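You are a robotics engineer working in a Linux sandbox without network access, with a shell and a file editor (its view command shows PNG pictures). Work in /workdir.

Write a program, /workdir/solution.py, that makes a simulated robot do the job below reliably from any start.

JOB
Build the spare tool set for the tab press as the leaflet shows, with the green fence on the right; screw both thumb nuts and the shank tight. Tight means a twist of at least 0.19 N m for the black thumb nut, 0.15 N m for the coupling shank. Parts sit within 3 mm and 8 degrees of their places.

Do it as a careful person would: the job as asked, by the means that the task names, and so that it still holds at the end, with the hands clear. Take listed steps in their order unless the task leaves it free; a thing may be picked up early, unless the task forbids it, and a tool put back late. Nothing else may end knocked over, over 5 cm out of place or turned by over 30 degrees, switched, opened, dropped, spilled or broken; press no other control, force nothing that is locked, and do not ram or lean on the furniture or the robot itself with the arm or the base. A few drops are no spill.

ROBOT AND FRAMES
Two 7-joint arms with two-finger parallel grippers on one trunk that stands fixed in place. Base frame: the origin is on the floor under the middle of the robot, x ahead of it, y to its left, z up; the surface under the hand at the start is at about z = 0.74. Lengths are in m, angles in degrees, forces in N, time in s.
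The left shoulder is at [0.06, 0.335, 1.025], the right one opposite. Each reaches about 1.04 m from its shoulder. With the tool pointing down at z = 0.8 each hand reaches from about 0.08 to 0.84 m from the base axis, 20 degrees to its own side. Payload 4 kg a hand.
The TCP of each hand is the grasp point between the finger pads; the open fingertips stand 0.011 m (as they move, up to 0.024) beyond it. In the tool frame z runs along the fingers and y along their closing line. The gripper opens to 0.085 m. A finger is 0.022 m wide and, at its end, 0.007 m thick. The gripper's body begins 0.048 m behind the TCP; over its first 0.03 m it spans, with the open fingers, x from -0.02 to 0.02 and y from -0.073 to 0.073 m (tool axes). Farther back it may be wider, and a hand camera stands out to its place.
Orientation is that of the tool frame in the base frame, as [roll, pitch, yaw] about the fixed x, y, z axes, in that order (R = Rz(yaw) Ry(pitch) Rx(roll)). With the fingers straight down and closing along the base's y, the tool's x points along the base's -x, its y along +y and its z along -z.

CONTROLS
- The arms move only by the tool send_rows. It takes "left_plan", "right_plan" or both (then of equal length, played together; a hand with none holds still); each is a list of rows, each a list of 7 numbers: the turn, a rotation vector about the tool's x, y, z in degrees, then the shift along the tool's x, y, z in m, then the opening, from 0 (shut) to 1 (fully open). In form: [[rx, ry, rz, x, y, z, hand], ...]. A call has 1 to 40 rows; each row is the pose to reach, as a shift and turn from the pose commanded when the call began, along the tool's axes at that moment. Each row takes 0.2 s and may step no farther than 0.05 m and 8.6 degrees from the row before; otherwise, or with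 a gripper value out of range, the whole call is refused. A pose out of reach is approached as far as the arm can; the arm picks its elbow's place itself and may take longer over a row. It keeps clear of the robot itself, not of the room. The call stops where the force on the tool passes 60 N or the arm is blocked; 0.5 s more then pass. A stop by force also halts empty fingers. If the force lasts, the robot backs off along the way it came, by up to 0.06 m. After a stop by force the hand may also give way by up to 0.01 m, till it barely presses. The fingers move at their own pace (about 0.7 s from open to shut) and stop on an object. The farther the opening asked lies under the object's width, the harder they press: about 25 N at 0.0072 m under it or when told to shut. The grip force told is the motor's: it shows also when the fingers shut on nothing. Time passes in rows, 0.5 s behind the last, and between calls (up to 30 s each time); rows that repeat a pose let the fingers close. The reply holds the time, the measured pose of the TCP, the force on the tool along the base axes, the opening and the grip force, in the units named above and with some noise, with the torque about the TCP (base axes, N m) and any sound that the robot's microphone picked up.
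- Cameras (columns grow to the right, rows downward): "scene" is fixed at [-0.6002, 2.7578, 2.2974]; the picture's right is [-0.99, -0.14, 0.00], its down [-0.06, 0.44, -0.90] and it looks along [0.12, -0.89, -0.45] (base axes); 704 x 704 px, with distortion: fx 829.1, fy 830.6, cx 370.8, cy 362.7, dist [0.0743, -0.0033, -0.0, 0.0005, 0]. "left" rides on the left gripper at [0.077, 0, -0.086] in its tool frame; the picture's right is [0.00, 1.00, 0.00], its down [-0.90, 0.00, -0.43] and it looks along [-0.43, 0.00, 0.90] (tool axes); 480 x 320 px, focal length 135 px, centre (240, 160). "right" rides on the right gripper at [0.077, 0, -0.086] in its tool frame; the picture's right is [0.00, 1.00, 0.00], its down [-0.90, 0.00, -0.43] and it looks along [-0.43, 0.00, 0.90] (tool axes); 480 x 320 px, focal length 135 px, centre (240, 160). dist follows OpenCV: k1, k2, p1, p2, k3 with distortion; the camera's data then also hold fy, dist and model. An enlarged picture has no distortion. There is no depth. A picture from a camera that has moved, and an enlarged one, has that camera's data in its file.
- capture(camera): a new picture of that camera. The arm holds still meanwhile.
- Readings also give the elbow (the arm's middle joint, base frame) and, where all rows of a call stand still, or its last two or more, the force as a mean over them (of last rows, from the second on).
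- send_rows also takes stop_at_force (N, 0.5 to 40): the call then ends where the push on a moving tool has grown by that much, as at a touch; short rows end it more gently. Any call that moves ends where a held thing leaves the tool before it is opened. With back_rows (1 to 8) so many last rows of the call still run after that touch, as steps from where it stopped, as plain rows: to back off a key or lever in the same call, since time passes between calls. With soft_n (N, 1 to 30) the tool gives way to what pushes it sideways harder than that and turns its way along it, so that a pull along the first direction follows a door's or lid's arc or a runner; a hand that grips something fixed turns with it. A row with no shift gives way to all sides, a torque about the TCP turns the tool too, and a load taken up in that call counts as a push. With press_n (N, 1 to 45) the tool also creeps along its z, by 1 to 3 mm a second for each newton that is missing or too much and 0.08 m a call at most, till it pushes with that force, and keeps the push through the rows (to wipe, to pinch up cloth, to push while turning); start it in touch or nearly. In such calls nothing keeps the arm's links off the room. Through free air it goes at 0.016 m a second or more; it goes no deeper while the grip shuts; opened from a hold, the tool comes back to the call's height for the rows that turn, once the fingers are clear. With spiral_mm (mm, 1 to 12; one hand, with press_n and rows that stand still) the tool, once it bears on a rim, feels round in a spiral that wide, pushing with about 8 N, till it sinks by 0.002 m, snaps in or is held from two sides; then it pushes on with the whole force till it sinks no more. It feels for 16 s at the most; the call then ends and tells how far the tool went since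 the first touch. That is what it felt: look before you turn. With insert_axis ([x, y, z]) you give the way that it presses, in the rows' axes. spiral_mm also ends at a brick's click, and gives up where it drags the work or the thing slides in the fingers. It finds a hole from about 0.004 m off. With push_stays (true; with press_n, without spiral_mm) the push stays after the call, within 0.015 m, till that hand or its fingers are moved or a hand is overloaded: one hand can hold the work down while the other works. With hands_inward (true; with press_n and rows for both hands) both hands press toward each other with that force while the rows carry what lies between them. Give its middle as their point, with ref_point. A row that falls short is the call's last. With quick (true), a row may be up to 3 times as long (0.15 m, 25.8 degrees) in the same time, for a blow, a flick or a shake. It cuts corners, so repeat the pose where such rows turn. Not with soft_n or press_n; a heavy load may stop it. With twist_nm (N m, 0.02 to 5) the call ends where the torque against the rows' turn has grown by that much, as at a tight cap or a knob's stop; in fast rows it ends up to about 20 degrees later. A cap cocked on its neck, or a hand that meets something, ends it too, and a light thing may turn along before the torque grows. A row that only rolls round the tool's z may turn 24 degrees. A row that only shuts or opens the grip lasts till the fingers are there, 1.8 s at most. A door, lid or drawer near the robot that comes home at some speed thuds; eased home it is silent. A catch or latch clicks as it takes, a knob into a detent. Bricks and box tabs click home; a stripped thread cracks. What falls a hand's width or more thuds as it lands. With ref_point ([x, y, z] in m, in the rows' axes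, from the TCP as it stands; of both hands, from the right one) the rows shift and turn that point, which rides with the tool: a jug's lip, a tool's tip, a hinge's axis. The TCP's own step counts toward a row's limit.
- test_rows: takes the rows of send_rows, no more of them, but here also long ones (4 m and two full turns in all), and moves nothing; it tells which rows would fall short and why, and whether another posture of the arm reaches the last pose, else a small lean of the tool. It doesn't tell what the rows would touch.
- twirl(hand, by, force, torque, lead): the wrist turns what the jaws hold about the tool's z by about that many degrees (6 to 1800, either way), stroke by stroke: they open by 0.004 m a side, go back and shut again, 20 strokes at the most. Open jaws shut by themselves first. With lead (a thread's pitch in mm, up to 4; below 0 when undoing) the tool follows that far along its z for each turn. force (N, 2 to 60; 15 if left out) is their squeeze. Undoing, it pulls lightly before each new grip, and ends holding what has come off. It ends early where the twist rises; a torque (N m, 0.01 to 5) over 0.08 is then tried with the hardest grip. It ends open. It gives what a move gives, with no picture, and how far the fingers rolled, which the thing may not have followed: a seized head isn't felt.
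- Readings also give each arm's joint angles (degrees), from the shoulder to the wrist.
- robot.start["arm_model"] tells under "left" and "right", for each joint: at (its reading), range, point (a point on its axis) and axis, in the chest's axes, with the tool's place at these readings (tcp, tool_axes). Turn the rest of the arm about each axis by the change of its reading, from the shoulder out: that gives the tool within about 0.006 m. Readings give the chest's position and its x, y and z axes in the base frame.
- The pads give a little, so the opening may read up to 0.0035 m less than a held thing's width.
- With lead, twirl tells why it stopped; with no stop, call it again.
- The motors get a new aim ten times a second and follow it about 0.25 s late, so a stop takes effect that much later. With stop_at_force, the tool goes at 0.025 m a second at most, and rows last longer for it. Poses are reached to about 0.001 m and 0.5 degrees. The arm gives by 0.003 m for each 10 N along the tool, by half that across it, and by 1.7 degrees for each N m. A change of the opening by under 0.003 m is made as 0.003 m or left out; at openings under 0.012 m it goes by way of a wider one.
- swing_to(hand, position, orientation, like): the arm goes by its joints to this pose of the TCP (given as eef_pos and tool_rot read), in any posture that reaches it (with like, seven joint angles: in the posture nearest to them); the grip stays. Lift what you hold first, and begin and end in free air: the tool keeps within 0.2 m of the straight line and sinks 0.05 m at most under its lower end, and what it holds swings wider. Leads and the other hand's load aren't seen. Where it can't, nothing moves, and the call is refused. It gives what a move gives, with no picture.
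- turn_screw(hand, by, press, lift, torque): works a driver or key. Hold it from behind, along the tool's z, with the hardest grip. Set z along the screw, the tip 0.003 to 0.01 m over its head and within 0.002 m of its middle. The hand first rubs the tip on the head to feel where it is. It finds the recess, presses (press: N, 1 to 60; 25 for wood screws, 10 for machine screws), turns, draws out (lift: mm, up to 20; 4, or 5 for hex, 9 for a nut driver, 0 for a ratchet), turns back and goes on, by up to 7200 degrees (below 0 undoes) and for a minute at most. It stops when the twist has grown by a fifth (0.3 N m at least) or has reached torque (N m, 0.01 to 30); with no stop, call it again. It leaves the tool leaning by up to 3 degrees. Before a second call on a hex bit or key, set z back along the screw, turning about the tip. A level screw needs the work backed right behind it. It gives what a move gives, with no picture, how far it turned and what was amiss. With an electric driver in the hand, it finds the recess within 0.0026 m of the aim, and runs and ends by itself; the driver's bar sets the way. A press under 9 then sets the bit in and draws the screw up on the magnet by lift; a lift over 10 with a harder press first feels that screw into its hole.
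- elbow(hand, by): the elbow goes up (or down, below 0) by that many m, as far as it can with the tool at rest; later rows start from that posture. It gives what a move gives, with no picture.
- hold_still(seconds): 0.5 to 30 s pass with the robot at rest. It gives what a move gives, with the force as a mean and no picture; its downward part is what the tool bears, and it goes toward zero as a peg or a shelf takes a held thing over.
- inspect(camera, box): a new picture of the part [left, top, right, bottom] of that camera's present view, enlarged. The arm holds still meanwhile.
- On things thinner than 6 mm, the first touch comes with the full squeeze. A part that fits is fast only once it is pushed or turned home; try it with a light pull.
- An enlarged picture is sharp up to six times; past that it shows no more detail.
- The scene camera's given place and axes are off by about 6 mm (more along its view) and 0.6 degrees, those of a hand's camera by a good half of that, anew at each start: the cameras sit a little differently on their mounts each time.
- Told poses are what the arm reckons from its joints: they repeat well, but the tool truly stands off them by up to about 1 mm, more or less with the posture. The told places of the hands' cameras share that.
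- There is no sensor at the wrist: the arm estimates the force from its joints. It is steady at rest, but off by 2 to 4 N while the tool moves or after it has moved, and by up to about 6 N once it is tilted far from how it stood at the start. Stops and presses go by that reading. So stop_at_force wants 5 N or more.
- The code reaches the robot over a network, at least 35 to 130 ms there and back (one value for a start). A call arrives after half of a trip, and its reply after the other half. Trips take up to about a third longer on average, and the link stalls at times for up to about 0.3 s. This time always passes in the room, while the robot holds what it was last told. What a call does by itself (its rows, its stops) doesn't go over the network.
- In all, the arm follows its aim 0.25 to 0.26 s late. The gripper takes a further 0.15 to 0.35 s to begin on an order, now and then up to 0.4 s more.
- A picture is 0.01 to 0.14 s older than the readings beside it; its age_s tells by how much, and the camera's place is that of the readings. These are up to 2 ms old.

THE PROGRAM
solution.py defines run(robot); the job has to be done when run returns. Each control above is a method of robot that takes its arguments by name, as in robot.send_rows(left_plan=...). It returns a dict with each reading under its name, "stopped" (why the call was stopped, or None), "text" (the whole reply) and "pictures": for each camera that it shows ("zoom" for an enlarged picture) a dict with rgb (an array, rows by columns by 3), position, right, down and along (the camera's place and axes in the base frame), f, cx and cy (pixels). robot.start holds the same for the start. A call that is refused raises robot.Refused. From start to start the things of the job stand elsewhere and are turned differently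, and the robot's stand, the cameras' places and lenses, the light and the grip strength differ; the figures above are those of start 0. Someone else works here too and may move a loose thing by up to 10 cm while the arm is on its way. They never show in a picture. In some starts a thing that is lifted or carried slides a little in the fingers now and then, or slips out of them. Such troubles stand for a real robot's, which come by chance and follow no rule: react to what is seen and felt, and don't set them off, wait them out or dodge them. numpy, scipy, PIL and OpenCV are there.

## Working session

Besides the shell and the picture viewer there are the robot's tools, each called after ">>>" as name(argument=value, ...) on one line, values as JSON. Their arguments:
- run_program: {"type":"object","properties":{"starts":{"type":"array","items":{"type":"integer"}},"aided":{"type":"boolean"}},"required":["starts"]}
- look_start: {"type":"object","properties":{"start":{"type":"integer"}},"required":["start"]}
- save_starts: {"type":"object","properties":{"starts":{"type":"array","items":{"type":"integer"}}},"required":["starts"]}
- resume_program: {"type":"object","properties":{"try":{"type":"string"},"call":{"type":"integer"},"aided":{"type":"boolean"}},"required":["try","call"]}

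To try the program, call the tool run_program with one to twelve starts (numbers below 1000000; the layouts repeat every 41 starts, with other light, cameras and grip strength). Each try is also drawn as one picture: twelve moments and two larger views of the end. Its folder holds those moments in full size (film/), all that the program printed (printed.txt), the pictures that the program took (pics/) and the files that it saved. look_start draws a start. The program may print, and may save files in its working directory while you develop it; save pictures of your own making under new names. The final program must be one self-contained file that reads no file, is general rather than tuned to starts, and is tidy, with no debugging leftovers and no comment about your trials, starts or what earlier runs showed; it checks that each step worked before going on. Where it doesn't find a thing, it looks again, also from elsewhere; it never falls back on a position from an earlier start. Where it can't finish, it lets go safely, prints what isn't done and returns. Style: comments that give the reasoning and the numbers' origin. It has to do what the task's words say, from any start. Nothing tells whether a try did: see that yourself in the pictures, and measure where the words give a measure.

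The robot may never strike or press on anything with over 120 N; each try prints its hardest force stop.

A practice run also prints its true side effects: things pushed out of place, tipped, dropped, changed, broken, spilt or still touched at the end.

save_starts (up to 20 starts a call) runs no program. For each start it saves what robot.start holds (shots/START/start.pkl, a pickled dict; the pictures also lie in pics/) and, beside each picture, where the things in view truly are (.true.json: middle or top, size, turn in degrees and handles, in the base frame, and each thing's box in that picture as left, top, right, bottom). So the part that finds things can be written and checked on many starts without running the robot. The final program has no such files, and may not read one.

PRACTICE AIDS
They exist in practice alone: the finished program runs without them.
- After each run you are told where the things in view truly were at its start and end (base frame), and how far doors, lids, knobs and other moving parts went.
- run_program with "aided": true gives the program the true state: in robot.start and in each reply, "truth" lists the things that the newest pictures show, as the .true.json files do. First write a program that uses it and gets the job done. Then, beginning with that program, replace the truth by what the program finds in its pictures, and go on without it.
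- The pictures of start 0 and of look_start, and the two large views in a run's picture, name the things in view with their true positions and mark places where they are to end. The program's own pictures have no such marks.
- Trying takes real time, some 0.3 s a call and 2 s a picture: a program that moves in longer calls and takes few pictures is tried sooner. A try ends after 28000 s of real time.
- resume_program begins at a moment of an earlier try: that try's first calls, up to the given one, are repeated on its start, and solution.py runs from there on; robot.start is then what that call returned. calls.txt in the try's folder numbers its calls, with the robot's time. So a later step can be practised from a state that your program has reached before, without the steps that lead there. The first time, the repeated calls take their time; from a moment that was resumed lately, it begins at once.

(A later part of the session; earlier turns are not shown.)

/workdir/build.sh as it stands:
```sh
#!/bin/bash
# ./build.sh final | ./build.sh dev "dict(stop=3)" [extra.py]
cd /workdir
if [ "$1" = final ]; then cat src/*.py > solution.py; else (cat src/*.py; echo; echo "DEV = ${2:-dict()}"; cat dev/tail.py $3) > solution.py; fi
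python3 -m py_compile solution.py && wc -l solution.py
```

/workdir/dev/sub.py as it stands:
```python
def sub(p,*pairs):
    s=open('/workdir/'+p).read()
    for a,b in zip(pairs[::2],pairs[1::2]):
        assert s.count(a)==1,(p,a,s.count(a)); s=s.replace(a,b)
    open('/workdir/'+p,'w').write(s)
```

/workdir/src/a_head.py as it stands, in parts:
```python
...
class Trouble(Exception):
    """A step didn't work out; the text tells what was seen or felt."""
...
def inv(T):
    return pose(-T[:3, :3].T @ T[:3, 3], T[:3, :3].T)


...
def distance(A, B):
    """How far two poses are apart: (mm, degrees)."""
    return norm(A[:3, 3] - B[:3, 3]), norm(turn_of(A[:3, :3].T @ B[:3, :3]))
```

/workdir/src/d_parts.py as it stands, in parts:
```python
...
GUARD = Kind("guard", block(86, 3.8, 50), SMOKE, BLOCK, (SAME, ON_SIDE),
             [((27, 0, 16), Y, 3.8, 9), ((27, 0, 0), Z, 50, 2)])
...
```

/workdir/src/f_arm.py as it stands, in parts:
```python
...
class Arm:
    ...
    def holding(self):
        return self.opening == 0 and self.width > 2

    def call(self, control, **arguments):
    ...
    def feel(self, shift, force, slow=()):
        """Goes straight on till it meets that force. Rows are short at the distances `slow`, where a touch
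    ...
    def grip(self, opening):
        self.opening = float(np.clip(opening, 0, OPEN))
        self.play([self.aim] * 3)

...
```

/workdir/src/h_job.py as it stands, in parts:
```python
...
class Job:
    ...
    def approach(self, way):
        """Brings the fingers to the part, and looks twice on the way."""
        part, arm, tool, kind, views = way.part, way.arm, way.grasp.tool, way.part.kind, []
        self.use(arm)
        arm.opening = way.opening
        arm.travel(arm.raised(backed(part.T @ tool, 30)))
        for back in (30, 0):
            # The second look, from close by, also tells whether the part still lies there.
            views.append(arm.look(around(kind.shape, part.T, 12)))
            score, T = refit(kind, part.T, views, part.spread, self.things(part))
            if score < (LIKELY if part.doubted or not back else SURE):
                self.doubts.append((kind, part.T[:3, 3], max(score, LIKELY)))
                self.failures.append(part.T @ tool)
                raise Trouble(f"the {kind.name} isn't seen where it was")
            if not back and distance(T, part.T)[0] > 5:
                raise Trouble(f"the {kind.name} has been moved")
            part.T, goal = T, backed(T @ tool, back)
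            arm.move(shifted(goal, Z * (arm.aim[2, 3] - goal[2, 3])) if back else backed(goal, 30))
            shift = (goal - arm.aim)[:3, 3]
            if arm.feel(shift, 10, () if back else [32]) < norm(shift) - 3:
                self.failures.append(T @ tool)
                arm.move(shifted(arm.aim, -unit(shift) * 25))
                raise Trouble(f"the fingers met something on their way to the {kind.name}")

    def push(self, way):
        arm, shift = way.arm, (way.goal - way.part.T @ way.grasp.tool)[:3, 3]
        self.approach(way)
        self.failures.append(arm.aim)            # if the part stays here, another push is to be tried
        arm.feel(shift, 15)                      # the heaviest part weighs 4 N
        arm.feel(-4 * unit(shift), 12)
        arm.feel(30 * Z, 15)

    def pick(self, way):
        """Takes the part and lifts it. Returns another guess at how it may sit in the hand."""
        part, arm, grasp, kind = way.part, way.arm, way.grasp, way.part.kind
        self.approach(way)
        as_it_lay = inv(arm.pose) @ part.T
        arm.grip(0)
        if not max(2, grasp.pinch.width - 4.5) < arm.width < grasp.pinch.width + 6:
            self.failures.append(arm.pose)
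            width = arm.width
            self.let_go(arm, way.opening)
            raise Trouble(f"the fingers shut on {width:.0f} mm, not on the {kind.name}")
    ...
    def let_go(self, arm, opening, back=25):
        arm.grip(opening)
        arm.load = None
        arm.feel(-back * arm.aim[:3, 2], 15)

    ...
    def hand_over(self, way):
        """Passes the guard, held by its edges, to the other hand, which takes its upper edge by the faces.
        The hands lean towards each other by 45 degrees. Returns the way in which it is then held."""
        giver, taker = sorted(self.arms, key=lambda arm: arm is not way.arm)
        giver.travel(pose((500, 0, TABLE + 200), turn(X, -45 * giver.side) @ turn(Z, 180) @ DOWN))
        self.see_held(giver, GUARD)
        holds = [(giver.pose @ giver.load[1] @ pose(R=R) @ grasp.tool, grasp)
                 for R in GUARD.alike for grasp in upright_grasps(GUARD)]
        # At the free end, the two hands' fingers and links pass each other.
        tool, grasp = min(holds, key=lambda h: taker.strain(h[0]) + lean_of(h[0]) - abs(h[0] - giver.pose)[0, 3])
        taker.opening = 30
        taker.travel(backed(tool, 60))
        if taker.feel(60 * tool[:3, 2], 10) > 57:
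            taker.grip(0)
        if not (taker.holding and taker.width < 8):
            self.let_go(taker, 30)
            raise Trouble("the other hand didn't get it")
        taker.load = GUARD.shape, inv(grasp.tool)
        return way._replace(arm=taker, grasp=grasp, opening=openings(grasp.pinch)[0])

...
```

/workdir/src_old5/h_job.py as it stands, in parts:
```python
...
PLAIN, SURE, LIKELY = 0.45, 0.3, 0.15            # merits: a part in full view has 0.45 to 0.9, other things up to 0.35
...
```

>>> run_program(starts=[9,15,0,5,20,13], aided=true)

```text
start 9: the program ran to its end; ended at 399 s after 218 calls; force stops 0; side effects: none; picture: runs/027_start9/film.png
truly, at the start (base frame, m): tool base middle [0.547, 0.053, 0.782], turned -87.0 degrees; anvil insulator middle [0.471, -0.188, 0.75], turned -31.0 degrees; bakelite bed middle [0.677, 0.073, 0.745], turned 82.0 degrees; steel anvil middle [0.434, 0.007, 0.748], turned 62.0 degrees; riser bar middle [0.467, 0.18, 0.745], turned 112.0 degrees; end stop middle [0.625, 0.327, 0.744], turned 91.0 degrees; slotted clamp middle [0.645, 0.196, 0.743], turned -38.0 degrees; setting sleeve middle [0.455, -0.248, 0.762], turned 156.0 degrees; steel anvil middle [0.473, -0.073, 0.748], turned 175.0 degrees; riser bar middle [0.549, 0.22, 0.745], turned 82.0 degrees; side fence middle [0.328, 0.125, 0.744], turned 89.0 degrees; slotted clamp middle [0.462, 0.301, 0.743], turned 52.0 degrees; setting sleeve middle [0.647, -0.056, 0.762], turned -69.0 degrees; ram plate middle [0.719, 0.02, 0.756], turned -93.0 degrees; smoked guard middle [0.745, 0.244, 0.769], turned -77.0 degrees; black thumb nut middle [0.574, -0.076, 0.747], turned -63.0 degrees
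truly, at the end (base frame, m): tool base middle [0.547, 0.053, 0.782], turned -87.0 degrees; anvil insulator middle [0.471, -0.188, 0.75], turned -31.0 degrees; bakelite bed middle [0.677, 0.073, 0.745], turned 82.0 degrees; steel anvil middle [0.434, 0.007, 0.748], turned 62.0 degrees; riser bar middle [0.467, 0.18, 0.745], turned 112.0 degrees; end stop middle [0.625, 0.327, 0.744], turned 91.0 degrees; slotted clamp middle [0.645, 0.196, 0.743], turned -38.0 degrees; setting sleeve middle [0.455, -0.248, 0.762], turned 156.0 degrees; steel anvil middle [0.473, -0.073, 0.748], turned 175.0 degrees; riser bar middle [0.549, 0.22, 0.745], turned 82.0 degrees; side fence middle [0.328, 0.125, 0.744], turned 89.0 degrees; slotted clamp middle [0.462, 0.301, 0.743], turned 52.0 degrees; setting sleeve middle [0.647, -0.056, 0.762], turned -69.0 degrees; ram plate middle [0.719, 0.02, 0.756], turned -93.0 degrees; smoked guard middle [0.424, 0.07, 0.742], turned -24.0 degrees; black thumb nut middle [0.574, -0.076, 0.747], turned -63.0 degrees
VARIANT deeper 2 opening 0 up 90 z 761.4 F 2.2 w 49.9 grip 38.0 LOST the left arm was stopped in row 13 (left hand): th
VARIANT deeper 2 opening 47 up 90 z 761.6 F 3.2 w 49.9 grip 11.2 HELD at hand-over
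VARIANT deeper 0 opening 47 up 90 z 762.7 F 0.5 w 49.9 grip 10.8 LOST the left arm was stopped in row 4 (left hand): the
       ~~~~~~~~~~~~~^^^^^^^^^^^^^^^^^^^^
  File "solution.py", line 1958, in _alarm
    def _alarm(*a): raise RuntimeError('watchdog')
                    ^^^^^^^^^^^^^^^^^^^^^^^^^^^^^^
RuntimeError: watchdog

built 0

start 15: the program ran to its end; ended at 367 s after 191 calls; force stops 0; side effects: none; picture: runs/027_start15/film.png
truly, at the start (base frame, m): tool base middle [0.419, 0.096, 0.782], turned 144.0 degrees; anvil insulator middle [0.451, -0.104, 0.75], turned 98.0 degrees; bakelite bed middle [0.669, 0.029, 0.745], turned -104.0 degrees; steel anvil middle [0.351, -0.118, 0.748], turned 41.0 degrees; riser bar middle [0.529, -0.103, 0.745], turned -95.0 degrees; end stop middle [0.401, 0.302, 0.744], turned 14.0 degrees; slotted clamp middle [0.73, 0.163, 0.743], turned -89.0 degrees; setting sleeve middle [0.728, -0.118, 0.762], turned -54.0 degrees; steel anvil middle [0.582, 0.165, 0.748], turned -175.0 degrees; riser bar middle [0.614, 0.235, 0.745], turned -75.0 degrees; side fence middle [0.566, 0.319, 0.744], turned 53.0 degrees; slotted clamp middle [0.695, 0.337, 0.743], turned -89.0 degrees; setting sleeve middle [0.587, 0.108, 0.762], turned 17.0 degrees; ram plate middle [0.752, 0.055, 0.765], turned -90.0 degrees; smoked guard middle [0.704, 0.243, 0.769], turned -76.0 degrees; black thumb nut middle [0.752, -0.169, 0.747], turned 15.0 degrees
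truly, at the end (base frame, m): tool base middle [0.419, 0.096, 0.782], turned 144.0 degrees; anvil insulator middle [0.451, -0.104, 0.75], turned 98.0 degrees; bakelite bed middle [0.669, 0.029, 0.745], turned -104.0 degrees; steel anvil middle [0.351, -0.118, 0.748], turned 41.0 degrees; riser bar middle [0.529, -0.103, 0.745], turned -95.0 degrees; end stop middle [0.401, 0.302, 0.744], turned 14.0 degrees; slotted clamp middle [0.73, 0.163, 0.743], turned -89.0 degrees; setting sleeve middle [0.728, -0.118, 0.762], turned -54.0 degrees; steel anvil middle [0.582, 0.165, 0.748], turned -175.0 degrees; riser bar middle [0.614, 0.235, 0.745], turned -75.0 degrees; side fence middle [0.566, 0.319, 0.744], turned 53.0 degrees; slotted clamp middle [0.695, 0.337, 0.743], turned -89.0 degrees; setting sleeve middle [0.587, 0.108, 0.762], turned 17.0 degrees; ram plate middle [0.752, 0.055, 0.765], turned -90.0 degrees; smoked guard middle [0.496, 0.228, 0.742], turned -76.0 degrees; black thumb nut middle [0.752, -0.169, 0.747], turned 15.0 degrees
VARIANT deeper 2 opening 0 up 90 z 761.1 F 2.4 w 50.0 grip 20.9 HELD at hand-over
VARIANT deeper 2 opening 47 up 90 z 761.0 F 2.2 w 50.0 grip 5.9 HELD at hand-over
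VARIANT deeper 0 opening 47 up 90 z 764.5 F 3.0 w 48.3 grip 3.5 LOST the left arm was stopped in row 3 (left hand): the
       ~~~~~~~~~~~~~^^^^^^^^^^^^^^^^^^^^
  File "solution.py", line 1958, in _alarm
    def _alarm(*a): raise RuntimeError('watchdog')
                    ^^^^^^^^^^^^^^^^^^^^^^^^^^^^^^
RuntimeError: watchdog

built 0

start 0: the program ran to its end; ended at 394 s after 198 calls; force stops 0; side effects: none; picture: runs/027_start0/film.png
truly, at the start (base frame, m): tool base middle [0.566, 0.064, 0.782], turned -100.0 degrees; anvil insulator middle [0.528, -0.203, 0.75], turned -164.0 degrees; bakelite bed middle [0.398, -0.024, 0.745], turned -81.0 degrees; steel anvil middle [0.646, -0.169, 0.748], turned 113.0 degrees; riser bar middle [0.43, 0.116, 0.745], turned 31.0 degrees; end stop middle [0.4, 0.207, 0.744], turned -99.0 degrees; slotted clamp middle [0.382, 0.113, 0.743], turned 0.0 degrees; setting sleeve middle [0.559, -0.09, 0.762], turned -134.0 degrees; steel anvil middle [0.481, -0.116, 0.748], turned -92.0 degrees; riser bar middle [0.657, 0.255, 0.745], turned 81.0 degrees; side fence middle [0.546, 0.261, 0.744], turned -150.0 degrees; slotted clamp middle [0.457, 0.297, 0.743], turned -109.0 degrees; setting sleeve middle [0.424, -0.148, 0.762], turned -57.0 degrees; ram plate middle [0.709, 0.088, 0.758], turned -67.0 degrees; smoked guard middle [0.749, 0.26, 0.769], turned -75.0 degrees; black thumb nut middle [0.696, -0.209, 0.747], turned 86.0 degrees
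truly, at the end (base frame, m): tool base middle [0.566, 0.064, 0.782], turned -100.0 degrees; anvil insulator middle [0.528, -0.203, 0.75], turned -164.0 degrees; bakelite bed middle [0.398, -0.024, 0.745], turned -81.0 degrees; steel anvil middle [0.646, -0.169, 0.748], turned 113.0 degrees; riser bar middle [0.43, 0.116, 0.745], turned 31.0 degrees; end stop middle [0.4, 0.207, 0.744], turned -99.0 degrees; slotted clamp middle [0.382, 0.113, 0.743], turned 0.0 degrees; setting sleeve middle [0.559, -0.09, 0.762], turned -134.0 degrees; steel anvil middle [0.481, -0.116, 0.748], turned -92.0 degrees; riser bar middle [0.657, 0.255, 0.745], turned 81.0 degrees; side fence middle [0.546, 0.261, 0.744], turned -150.0 degrees; slotted clamp middle [0.457, 0.297, 0.743], turned -109.0 degrees; setting sleeve middle [0.424, -0.148, 0.762], turned -57.0 degrees; ram plate middle [0.709, 0.088, 0.758], turned -67.0 degrees; smoked guard middle [0.337, 0.291, 0.742], turned -75.0 degrees; black thumb nut middle [0.696, -0.209, 0.747], turned 86.0 degrees
VARIANT deeper 2 opening 0 up 90 z 761.1 F 4.1 w 50.1 grip 24.8 HELD at hand-over
VARIANT deeper 2 opening 47 up 90 z 761.0 F 3.0 w 50.1 grip 7.1 HELD at hand-over
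trouble the left arm was stopped in row 3 (left hand): the held thing left the tool; the commanded pose is now the measured one
       ~~~~~~~~~~~~~^^^^^^^^^^^^^^^^^^^^
  File "solution.py", line 1958, in _alarm
    def _alarm(*a): raise RuntimeError('watchdog')
                    ^^^^^^^^^^^^^^^^^^^^^^^^^^^^^^
RuntimeError: watchdog

built 0

start 5: the program ran to its end; ended at 367 s after 192 calls; force stops 0; side effects: none; picture: runs/027_start5/film.png
truly, at the start (base frame, m): tool base middle [0.535, -0.045, 0.782], turned -90.0 degrees; anvil insulator middle [0.542, -0.262, 0.75], turned 3.0 degrees; bakelite bed middle [0.652, -0.087, 0.745], turned -95.0 degrees; steel anvil middle [0.547, -0.175, 0.748], turned 27.0 degrees; riser bar middle [0.444, 0.177, 0.745], turned -49.0 degrees; end stop middle [0.409, -0.038, 0.744], turned -135.0 degrees; slotted clamp middle [0.342, 0.152, 0.743], turned -42.0 degrees; setting sleeve middle [0.654, -0.236, 0.762], turned -33.0 degrees; steel anvil middle [0.482, -0.193, 0.748], turned 5.0 degrees; riser bar middle [0.57, 0.088, 0.745], turned -14.0 degrees; side fence middle [0.335, 0.008, 0.744], turned -8.0 degrees; slotted clamp middle [0.574, 0.186, 0.743], turned 94.0 degrees; setting sleeve middle [0.418, -0.135, 0.762], turned 107.0 degrees; ram plate middle [0.713, 0.015, 0.759], turned 49.0 degrees; smoked guard middle [0.742, 0.179, 0.769], turned -88.0 degrees; black thumb nut middle [0.304, -0.209, 0.747], turned -160.0 degrees
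truly, at the end (base frame, m): tool base middle [0.535, -0.045, 0.782], turned -90.0 degrees; anvil insulator middle [0.542, -0.262, 0.75], turned 3.0 degrees; bakelite bed middle [0.652, -0.087, 0.745], turned -95.0 degrees; steel anvil middle [0.547, -0.175, 0.748], turned 27.0 degrees; riser bar middle [0.444, 0.177, 0.745], turned -49.0 degrees; end stop middle [0.409, -0.038, 0.744], turned -135.0 degrees; slotted clamp middle [0.342, 0.152, 0.743], turned -42.0 degrees; setting sleeve middle [0.654, -0.236, 0.762], turned -33.0 degrees; steel anvil middle [0.482, -0.193, 0.748], turned 5.0 degrees; riser bar middle [0.508, 0.122, 0.745], turned -6.0 degrees; side fence middle [0.335, 0.008, 0.744], turned -8.0 degrees; slotted clamp middle [0.574, 0.186, 0.743], turned 94.0 degrees; setting sleeve middle [0.418, -0.135, 0.762], turned 107.0 degrees; ram plate middle [0.713, 0.015, 0.759], turned 49.0 degrees; smoked guard middle [0.656, 0.091, 0.742], turned -87.0 degrees; black thumb nut middle [0.304, -0.209, 0.747], turned -160.0 degrees
VARIANT deeper 2 opening 0 up 90 z 760.5 F 0.9 w 50.0 grip 39.2 HELD at hand-over
VARIANT deeper 2 opening 47 up 90 z 760.4 F 1.4 w 50.0 grip 10.4 HELD at hand-over
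VARIANT deeper 0 opening 47 up 90 z 764.9 F 4.2 w 45.2 grip 0.5 LOST the left arm was stopped in row 3 (left hand): the
       ~~~~~~~~~~~~~^^^^^^^^^^^^^^^^^^^^
  File "solution.py", line 1958, in _alarm
    def _alarm(*a): raise RuntimeError('watchdog')
                    ^^^^^^^^^^^^^^^^^^^^^^^^^^^^^^
RuntimeError: watchdog

built 0

start 20: the program ran to its end; ended at 372 s after 183 calls; force stops 0; side effects: none; picture: runs/027_start20/film.png
truly, at the start (base frame, m): tool base middle [0.598, 0.027, 0.782], turned 85.0 degrees; anvil insulator middle [0.481, -0.204, 0.75], turned -90.0 degrees; bakelite bed middle [0.71, 0.005, 0.745], turned -90.0 degrees; steel anvil middle [0.591, -0.213, 0.748], turned -129.0 degrees; riser bar middle [0.674, 0.261, 0.745], turned 139.0 degrees; end stop middle [0.406, 0.138, 0.744], turned 109.0 degrees; slotted clamp middle [0.776, 0.15, 0.743], turned 70.0 degrees; setting sleeve middle [0.718, 0.129, 0.762], turned 76.0 degrees; steel anvil middle [0.69, -0.209, 0.748], turned 11.0 degrees; riser bar middle [0.469, 0.061, 0.745], turned -22.0 degrees; side fence middle [0.629, 0.175, 0.744], turned 155.0 degrees; slotted clamp middle [0.44, -0.014, 0.743], turned -92.0 degrees; setting sleeve middle [0.398, -0.216, 0.762], turned 53.0 degrees; ram plate middle [0.79, -0.048, 0.765], turned -97.0 degrees; smoked guard middle [0.759, 0.241, 0.769], turned -90.0 degrees; black thumb nut middle [0.676, -0.136, 0.747], turned 51.0 degrees
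truly, at the end (base frame, m): tool base middle [0.598, 0.027, 0.782], turned 85.0 degrees; anvil insulator middle [0.481, -0.204, 0.75], turned -90.0 degrees; bakelite bed middle [0.71, 0.005, 0.745], turned -90.0 degrees; steel anvil middle [0.591, -0.213, 0.748], turned -129.0 degrees; riser bar middle [0.674, 0.261, 0.745], turned 139.0 degrees; end stop middle [0.406, 0.138, 0.744], turned 109.0 degrees; slotted clamp middle [0.776, 0.15, 0.743], turned 70.0 degrees; setting sleeve middle [0.718, 0.129, 0.762], turned 76.0 degrees; steel anvil middle [0.69, -0.209, 0.748], turned 11.0 degrees; riser bar middle [0.469, 0.061, 0.745], turned -22.0 degrees; side fence middle [0.629, 0.175, 0.744], turned 155.0 degrees; slotted clamp middle [0.44, -0.014, 0.743], turned -92.0 degrees; setting sleeve middle [0.398, -0.216, 0.762], turned 53.0 degrees; ram plate middle [0.79, -0.048, 0.765], turned -97.0 degrees; smoked guard middle [0.536, 0.228, 0.742], turned -89.0 degrees; black thumb nut middle [0.676, -0.136, 0.747], turned 51.0 degrees
VARIANT deeper 2 opening 0 up 90 z 761.4 F 3.8 w 50.0 grip 30.6 HELD at hand-over
VARIANT deeper 2 opening 47 up 90 z 761.2 F 3.4 w 50.0 grip 8.9 HELD at hand-over
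VARIANT deeper 0 opening 47 up 90 z 765.2 F 5.1 w 46.8 grip 4.6 LOST the left arm was stopped in row 3 (left hand): the
       ~~~~~~~~~~~~~^^^^^^^^^^^^^^^^^^^^
  File "solution.py", line 1958, in _alarm
    def _alarm(*a): raise RuntimeError('watchdog')
                    ^^^^^^^^^^^^^^^^^^^^^^^^^^^^^^
RuntimeError: watchdog

built 0

start 13: the program ran to its end; ended at 367 s after 165 calls; force stops 0; side effects: none; picture: runs/027_start13/film.png
truly, at the start (base frame, m): tool base middle [0.54, 0.101, 0.782], turned -88.0 degrees; anvil insulator middle [0.616, -0.107, 0.75], turned 79.0 degrees; bakelite bed middle [0.666, 0.161, 0.745], turned -90.0 degrees; steel anvil middle [0.673, -0.006, 0.748], turned -146.0 degrees; riser bar middle [0.425, 0.156, 0.745], turned 112.0 degrees; end stop middle [0.418, 0.306, 0.744], turned 125.0 degrees; slotted clamp middle [0.592, 0.311, 0.743], turned 79.0 degrees; setting sleeve middle [0.673, -0.078, 0.762], turned -164.0 degrees; steel anvil middle [0.533, -0.093, 0.748], turned 151.0 degrees; riser bar middle [0.497, 0.286, 0.745], turned -155.0 degrees; side fence middle [0.637, 0.382, 0.744], turned -11.0 degrees; slotted clamp middle [0.43, 0.221, 0.743], turned -152.0 degrees; setting sleeve middle [0.326, -0.079, 0.762], turned -37.0 degrees; ram plate middle [0.708, 0.196, 0.759], turned 106.0 degrees; smoked guard middle [0.725, 0.37, 0.769], turned -98.0 degrees; black thumb nut middle [0.467, -0.046, 0.747], turned 119.0 degrees
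truly, at the end (base frame, m): tool base middle [0.54, 0.101, 0.782], turned -88.0 degrees; anvil insulator middle [0.616, -0.107, 0.75], turned 79.0 degrees; bakelite bed middle [0.666, 0.161, 0.745], turned -90.0 degrees; steel anvil middle [0.673, -0.006, 0.748], turned -146.0 degrees; riser bar middle [0.425, 0.156, 0.745], turned 112.0 degrees; end stop middle [0.418, 0.306, 0.744], turned 125.0 degrees; slotted clamp middle [0.592, 0.311, 0.743], turned 79.0 degrees; setting sleeve middle [0.673, -0.078, 0.762], turned -164.0 degrees; steel anvil middle [0.533, -0.093, 0.748], turned 151.0 degrees; riser bar middle [0.497, 0.286, 0.745], turned -155.0 degrees; side fence middle [0.637, 0.382, 0.744], turned -11.0 degrees; slotted clamp middle [0.43, 0.221, 0.743], turned -152.0 degrees; setting sleeve middle [0.326, -0.079, 0.762], turned -37.0 degrees; ram plate middle [0.708, 0.196, 0.759], turned 106.0 degrees; smoked guard middle [0.334, 0.091, 0.742], turned -98.0 degrees; black thumb nut middle [0.467, -0.046, 0.747], turned 119.0 degrees
VARIANT deeper 2 opening 0 up 90 z 761.3 F 4.6 w 50.0 grip 22.3 HELD at hand-over
VARIANT deeper 2 opening 47 up 90 z 761.1 F 3.4 w 50.0 grip 7.1 HELD at hand-over
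VARIANT deeper 0 opening 47 up 90 z 762.1 F 2.5 w 50.0 grip 6.1 HELD at hand-over
       ~~~~~~~~~~~~~^^^^^^^^^^^^^^^^^^^^
  File "solution.py", line 1958, in _alarm
    def _alarm(*a): raise RuntimeError('watchdog')
                    ^^^^^^^^^^^^^^^^^^^^^^^^^^^^^^
RuntimeError: watchdog

built 0
```

```bash
cd /workdir; cp -r src src_old8; cd dev; python3 - <<'EOF'
from sub import sub
sub('src/f_arm.py', '''        return self.opening == 0 and self.width > 2
''', '''        return self.load is not None and self.width > self.opening + 2
''')
sub('src/h_job.py', '''        self.approach(way)
        as_it_lay = inv(arm.pose) @ part.T
        arm.grip(0)
        if not max(2, grasp.pinch.width - 4.5) < arm.width < grasp.pinch.width + 6:
            self.failures.append(arm.pose)
            width = arm.width
            self.let_go(arm, way.opening)
            raise Trouble(f"the fingers shut on {width:.0f} mm, not on the {kind.name}")
        if distance(grasp.tool, grasp.settled)[1] < 1:
            as_it_lay[1, 3] = inv(grasp.settled)[1, 3]               # the fingers centre it
        arm.load = kind.shape, as_it_lay
''', '''        self.approach(way)
        # The flat guard's edges are so low that the fingers have to brush the mat, and a hard grip would squeeze it out.
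        flat = grasp.pinch is GUARD.pinches[1]
        if flat:
            arm.feel(-2.3 * Z, 6, [0])
        as_it_lay = inv(arm.pose) @ part.T
        if distance(grasp.tool, grasp.settled)[1] < 1:
            as_it_lay[1, 3] = inv(grasp.settled)[1, 3]               # the fingers centre it
        arm.load = kind.shape, as_it_lay
        arm.grip(grasp.pinch.width - 3 if flat else 0)
        if not (arm.holding and -4.5 < arm.width - grasp.pinch.width < 6):
            self.failures.append(arm.pose)
            width = arm.width
            self.let_go(arm, way.opening)
            raise Trouble(f"the fingers shut on {width:.0f} mm, not on the {kind.name}")
''', '''        if not (taker.holding and taker.width < 8):
''', '''        if not 2 < taker.width < 8:
''', '''                self.doubts.append((kind, part.T[:3, 3], max(score, LIKELY)))
''', '''                if back:                         # from close by, another part may merely hide it
                    self.doubts.append((kind, part.T[:3, 3], max(score, LIKELY)))
''', '''        # The flat guard's edges are so low that the fingers have to brush the mat, and a hard grip would squeeze it out.
''', '''        # The flat guard's edges are so low that the fingers must brush the mat, and a hard grip would squeeze it out.
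''')
EOF
cd ..; awk 'length>120' src/*.py; grep -n "holding\|\.load = " src/*.py; diff src_old8/h_job.py src/h_job.py
```

```text
src/f_arm.py:46:        self.load = None                         # the held part's shape and its pose in the tool's frame
src/f_arm.py:97:    def holding(self):
src/h_job.py:155:        if not arm.holding:
src/h_job.py:173:            arm.load = kind.shape, inv(view.tool) @ T
src/h_job.py:344:        arm.load = kind.shape, as_it_lay
src/h_job.py:346:        if not (arm.holding and -4.5 < arm.width - grasp.pinch.width < 6):
src/h_job.py:358:        arm.load = None
src/h_job.py:389:        taker.load = GUARD.shape, inv(grasp.tool)
src/h_job.py:463:        if way and way.arm.holding:
src/h_job.py:471:            arm.load = None
311c311,312
<                 self.doubts.append((kind, part.T[:3, 3], max(score, LIKELY)))
---
>                 if back:                         # from close by, another part may merely hide it
>                     self.doubts.append((kind, part.T[:3, 3], max(score, LIKELY)))
335a337,340
>         # The flat guard's edges are so low that the fingers must brush the mat, and a hard grip would squeeze it out.
>         flat = grasp.pinch is GUARD.pinches[1]
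>         if flat:
>             arm.feel(-2.3 * Z, 6, [0])
337,338c342,346
<         arm.grip(0)
<         if not max(2, grasp.pinch.width - 4.5) < arm.width < grasp.pinch.width + 6:
---
>         if distance(grasp.tool, grasp.settled)[1] < 1:
>             as_it_lay[1, 3] = inv(grasp.settled)[1, 3]               # the fingers centre it
>         arm.load = kind.shape, as_it_lay
>         arm.grip(grasp.pinch.width - 3 if flat else 0)
>         if not (arm.holding and -4.5 < arm.width - grasp.pinch.width < 6):
343,345d350
<         if distance(grasp.tool, grasp.settled)[1] < 1:
<             as_it_lay[1, 3] = inv(grasp.settled)[1, 3]               # the fingers centre it
<         arm.load = kind.shape, as_it_lay
381c386
<         if not (taker.holding and taker.width < 8):
---
>         if not 2 < taker.width < 8:
```

```bash
cd /workdir; ./build.sh final; cp solution.py dev/final_028.py; python3 -m pyflakes solution.py 2>/dev/null
```

```text
1821 solution.py
```

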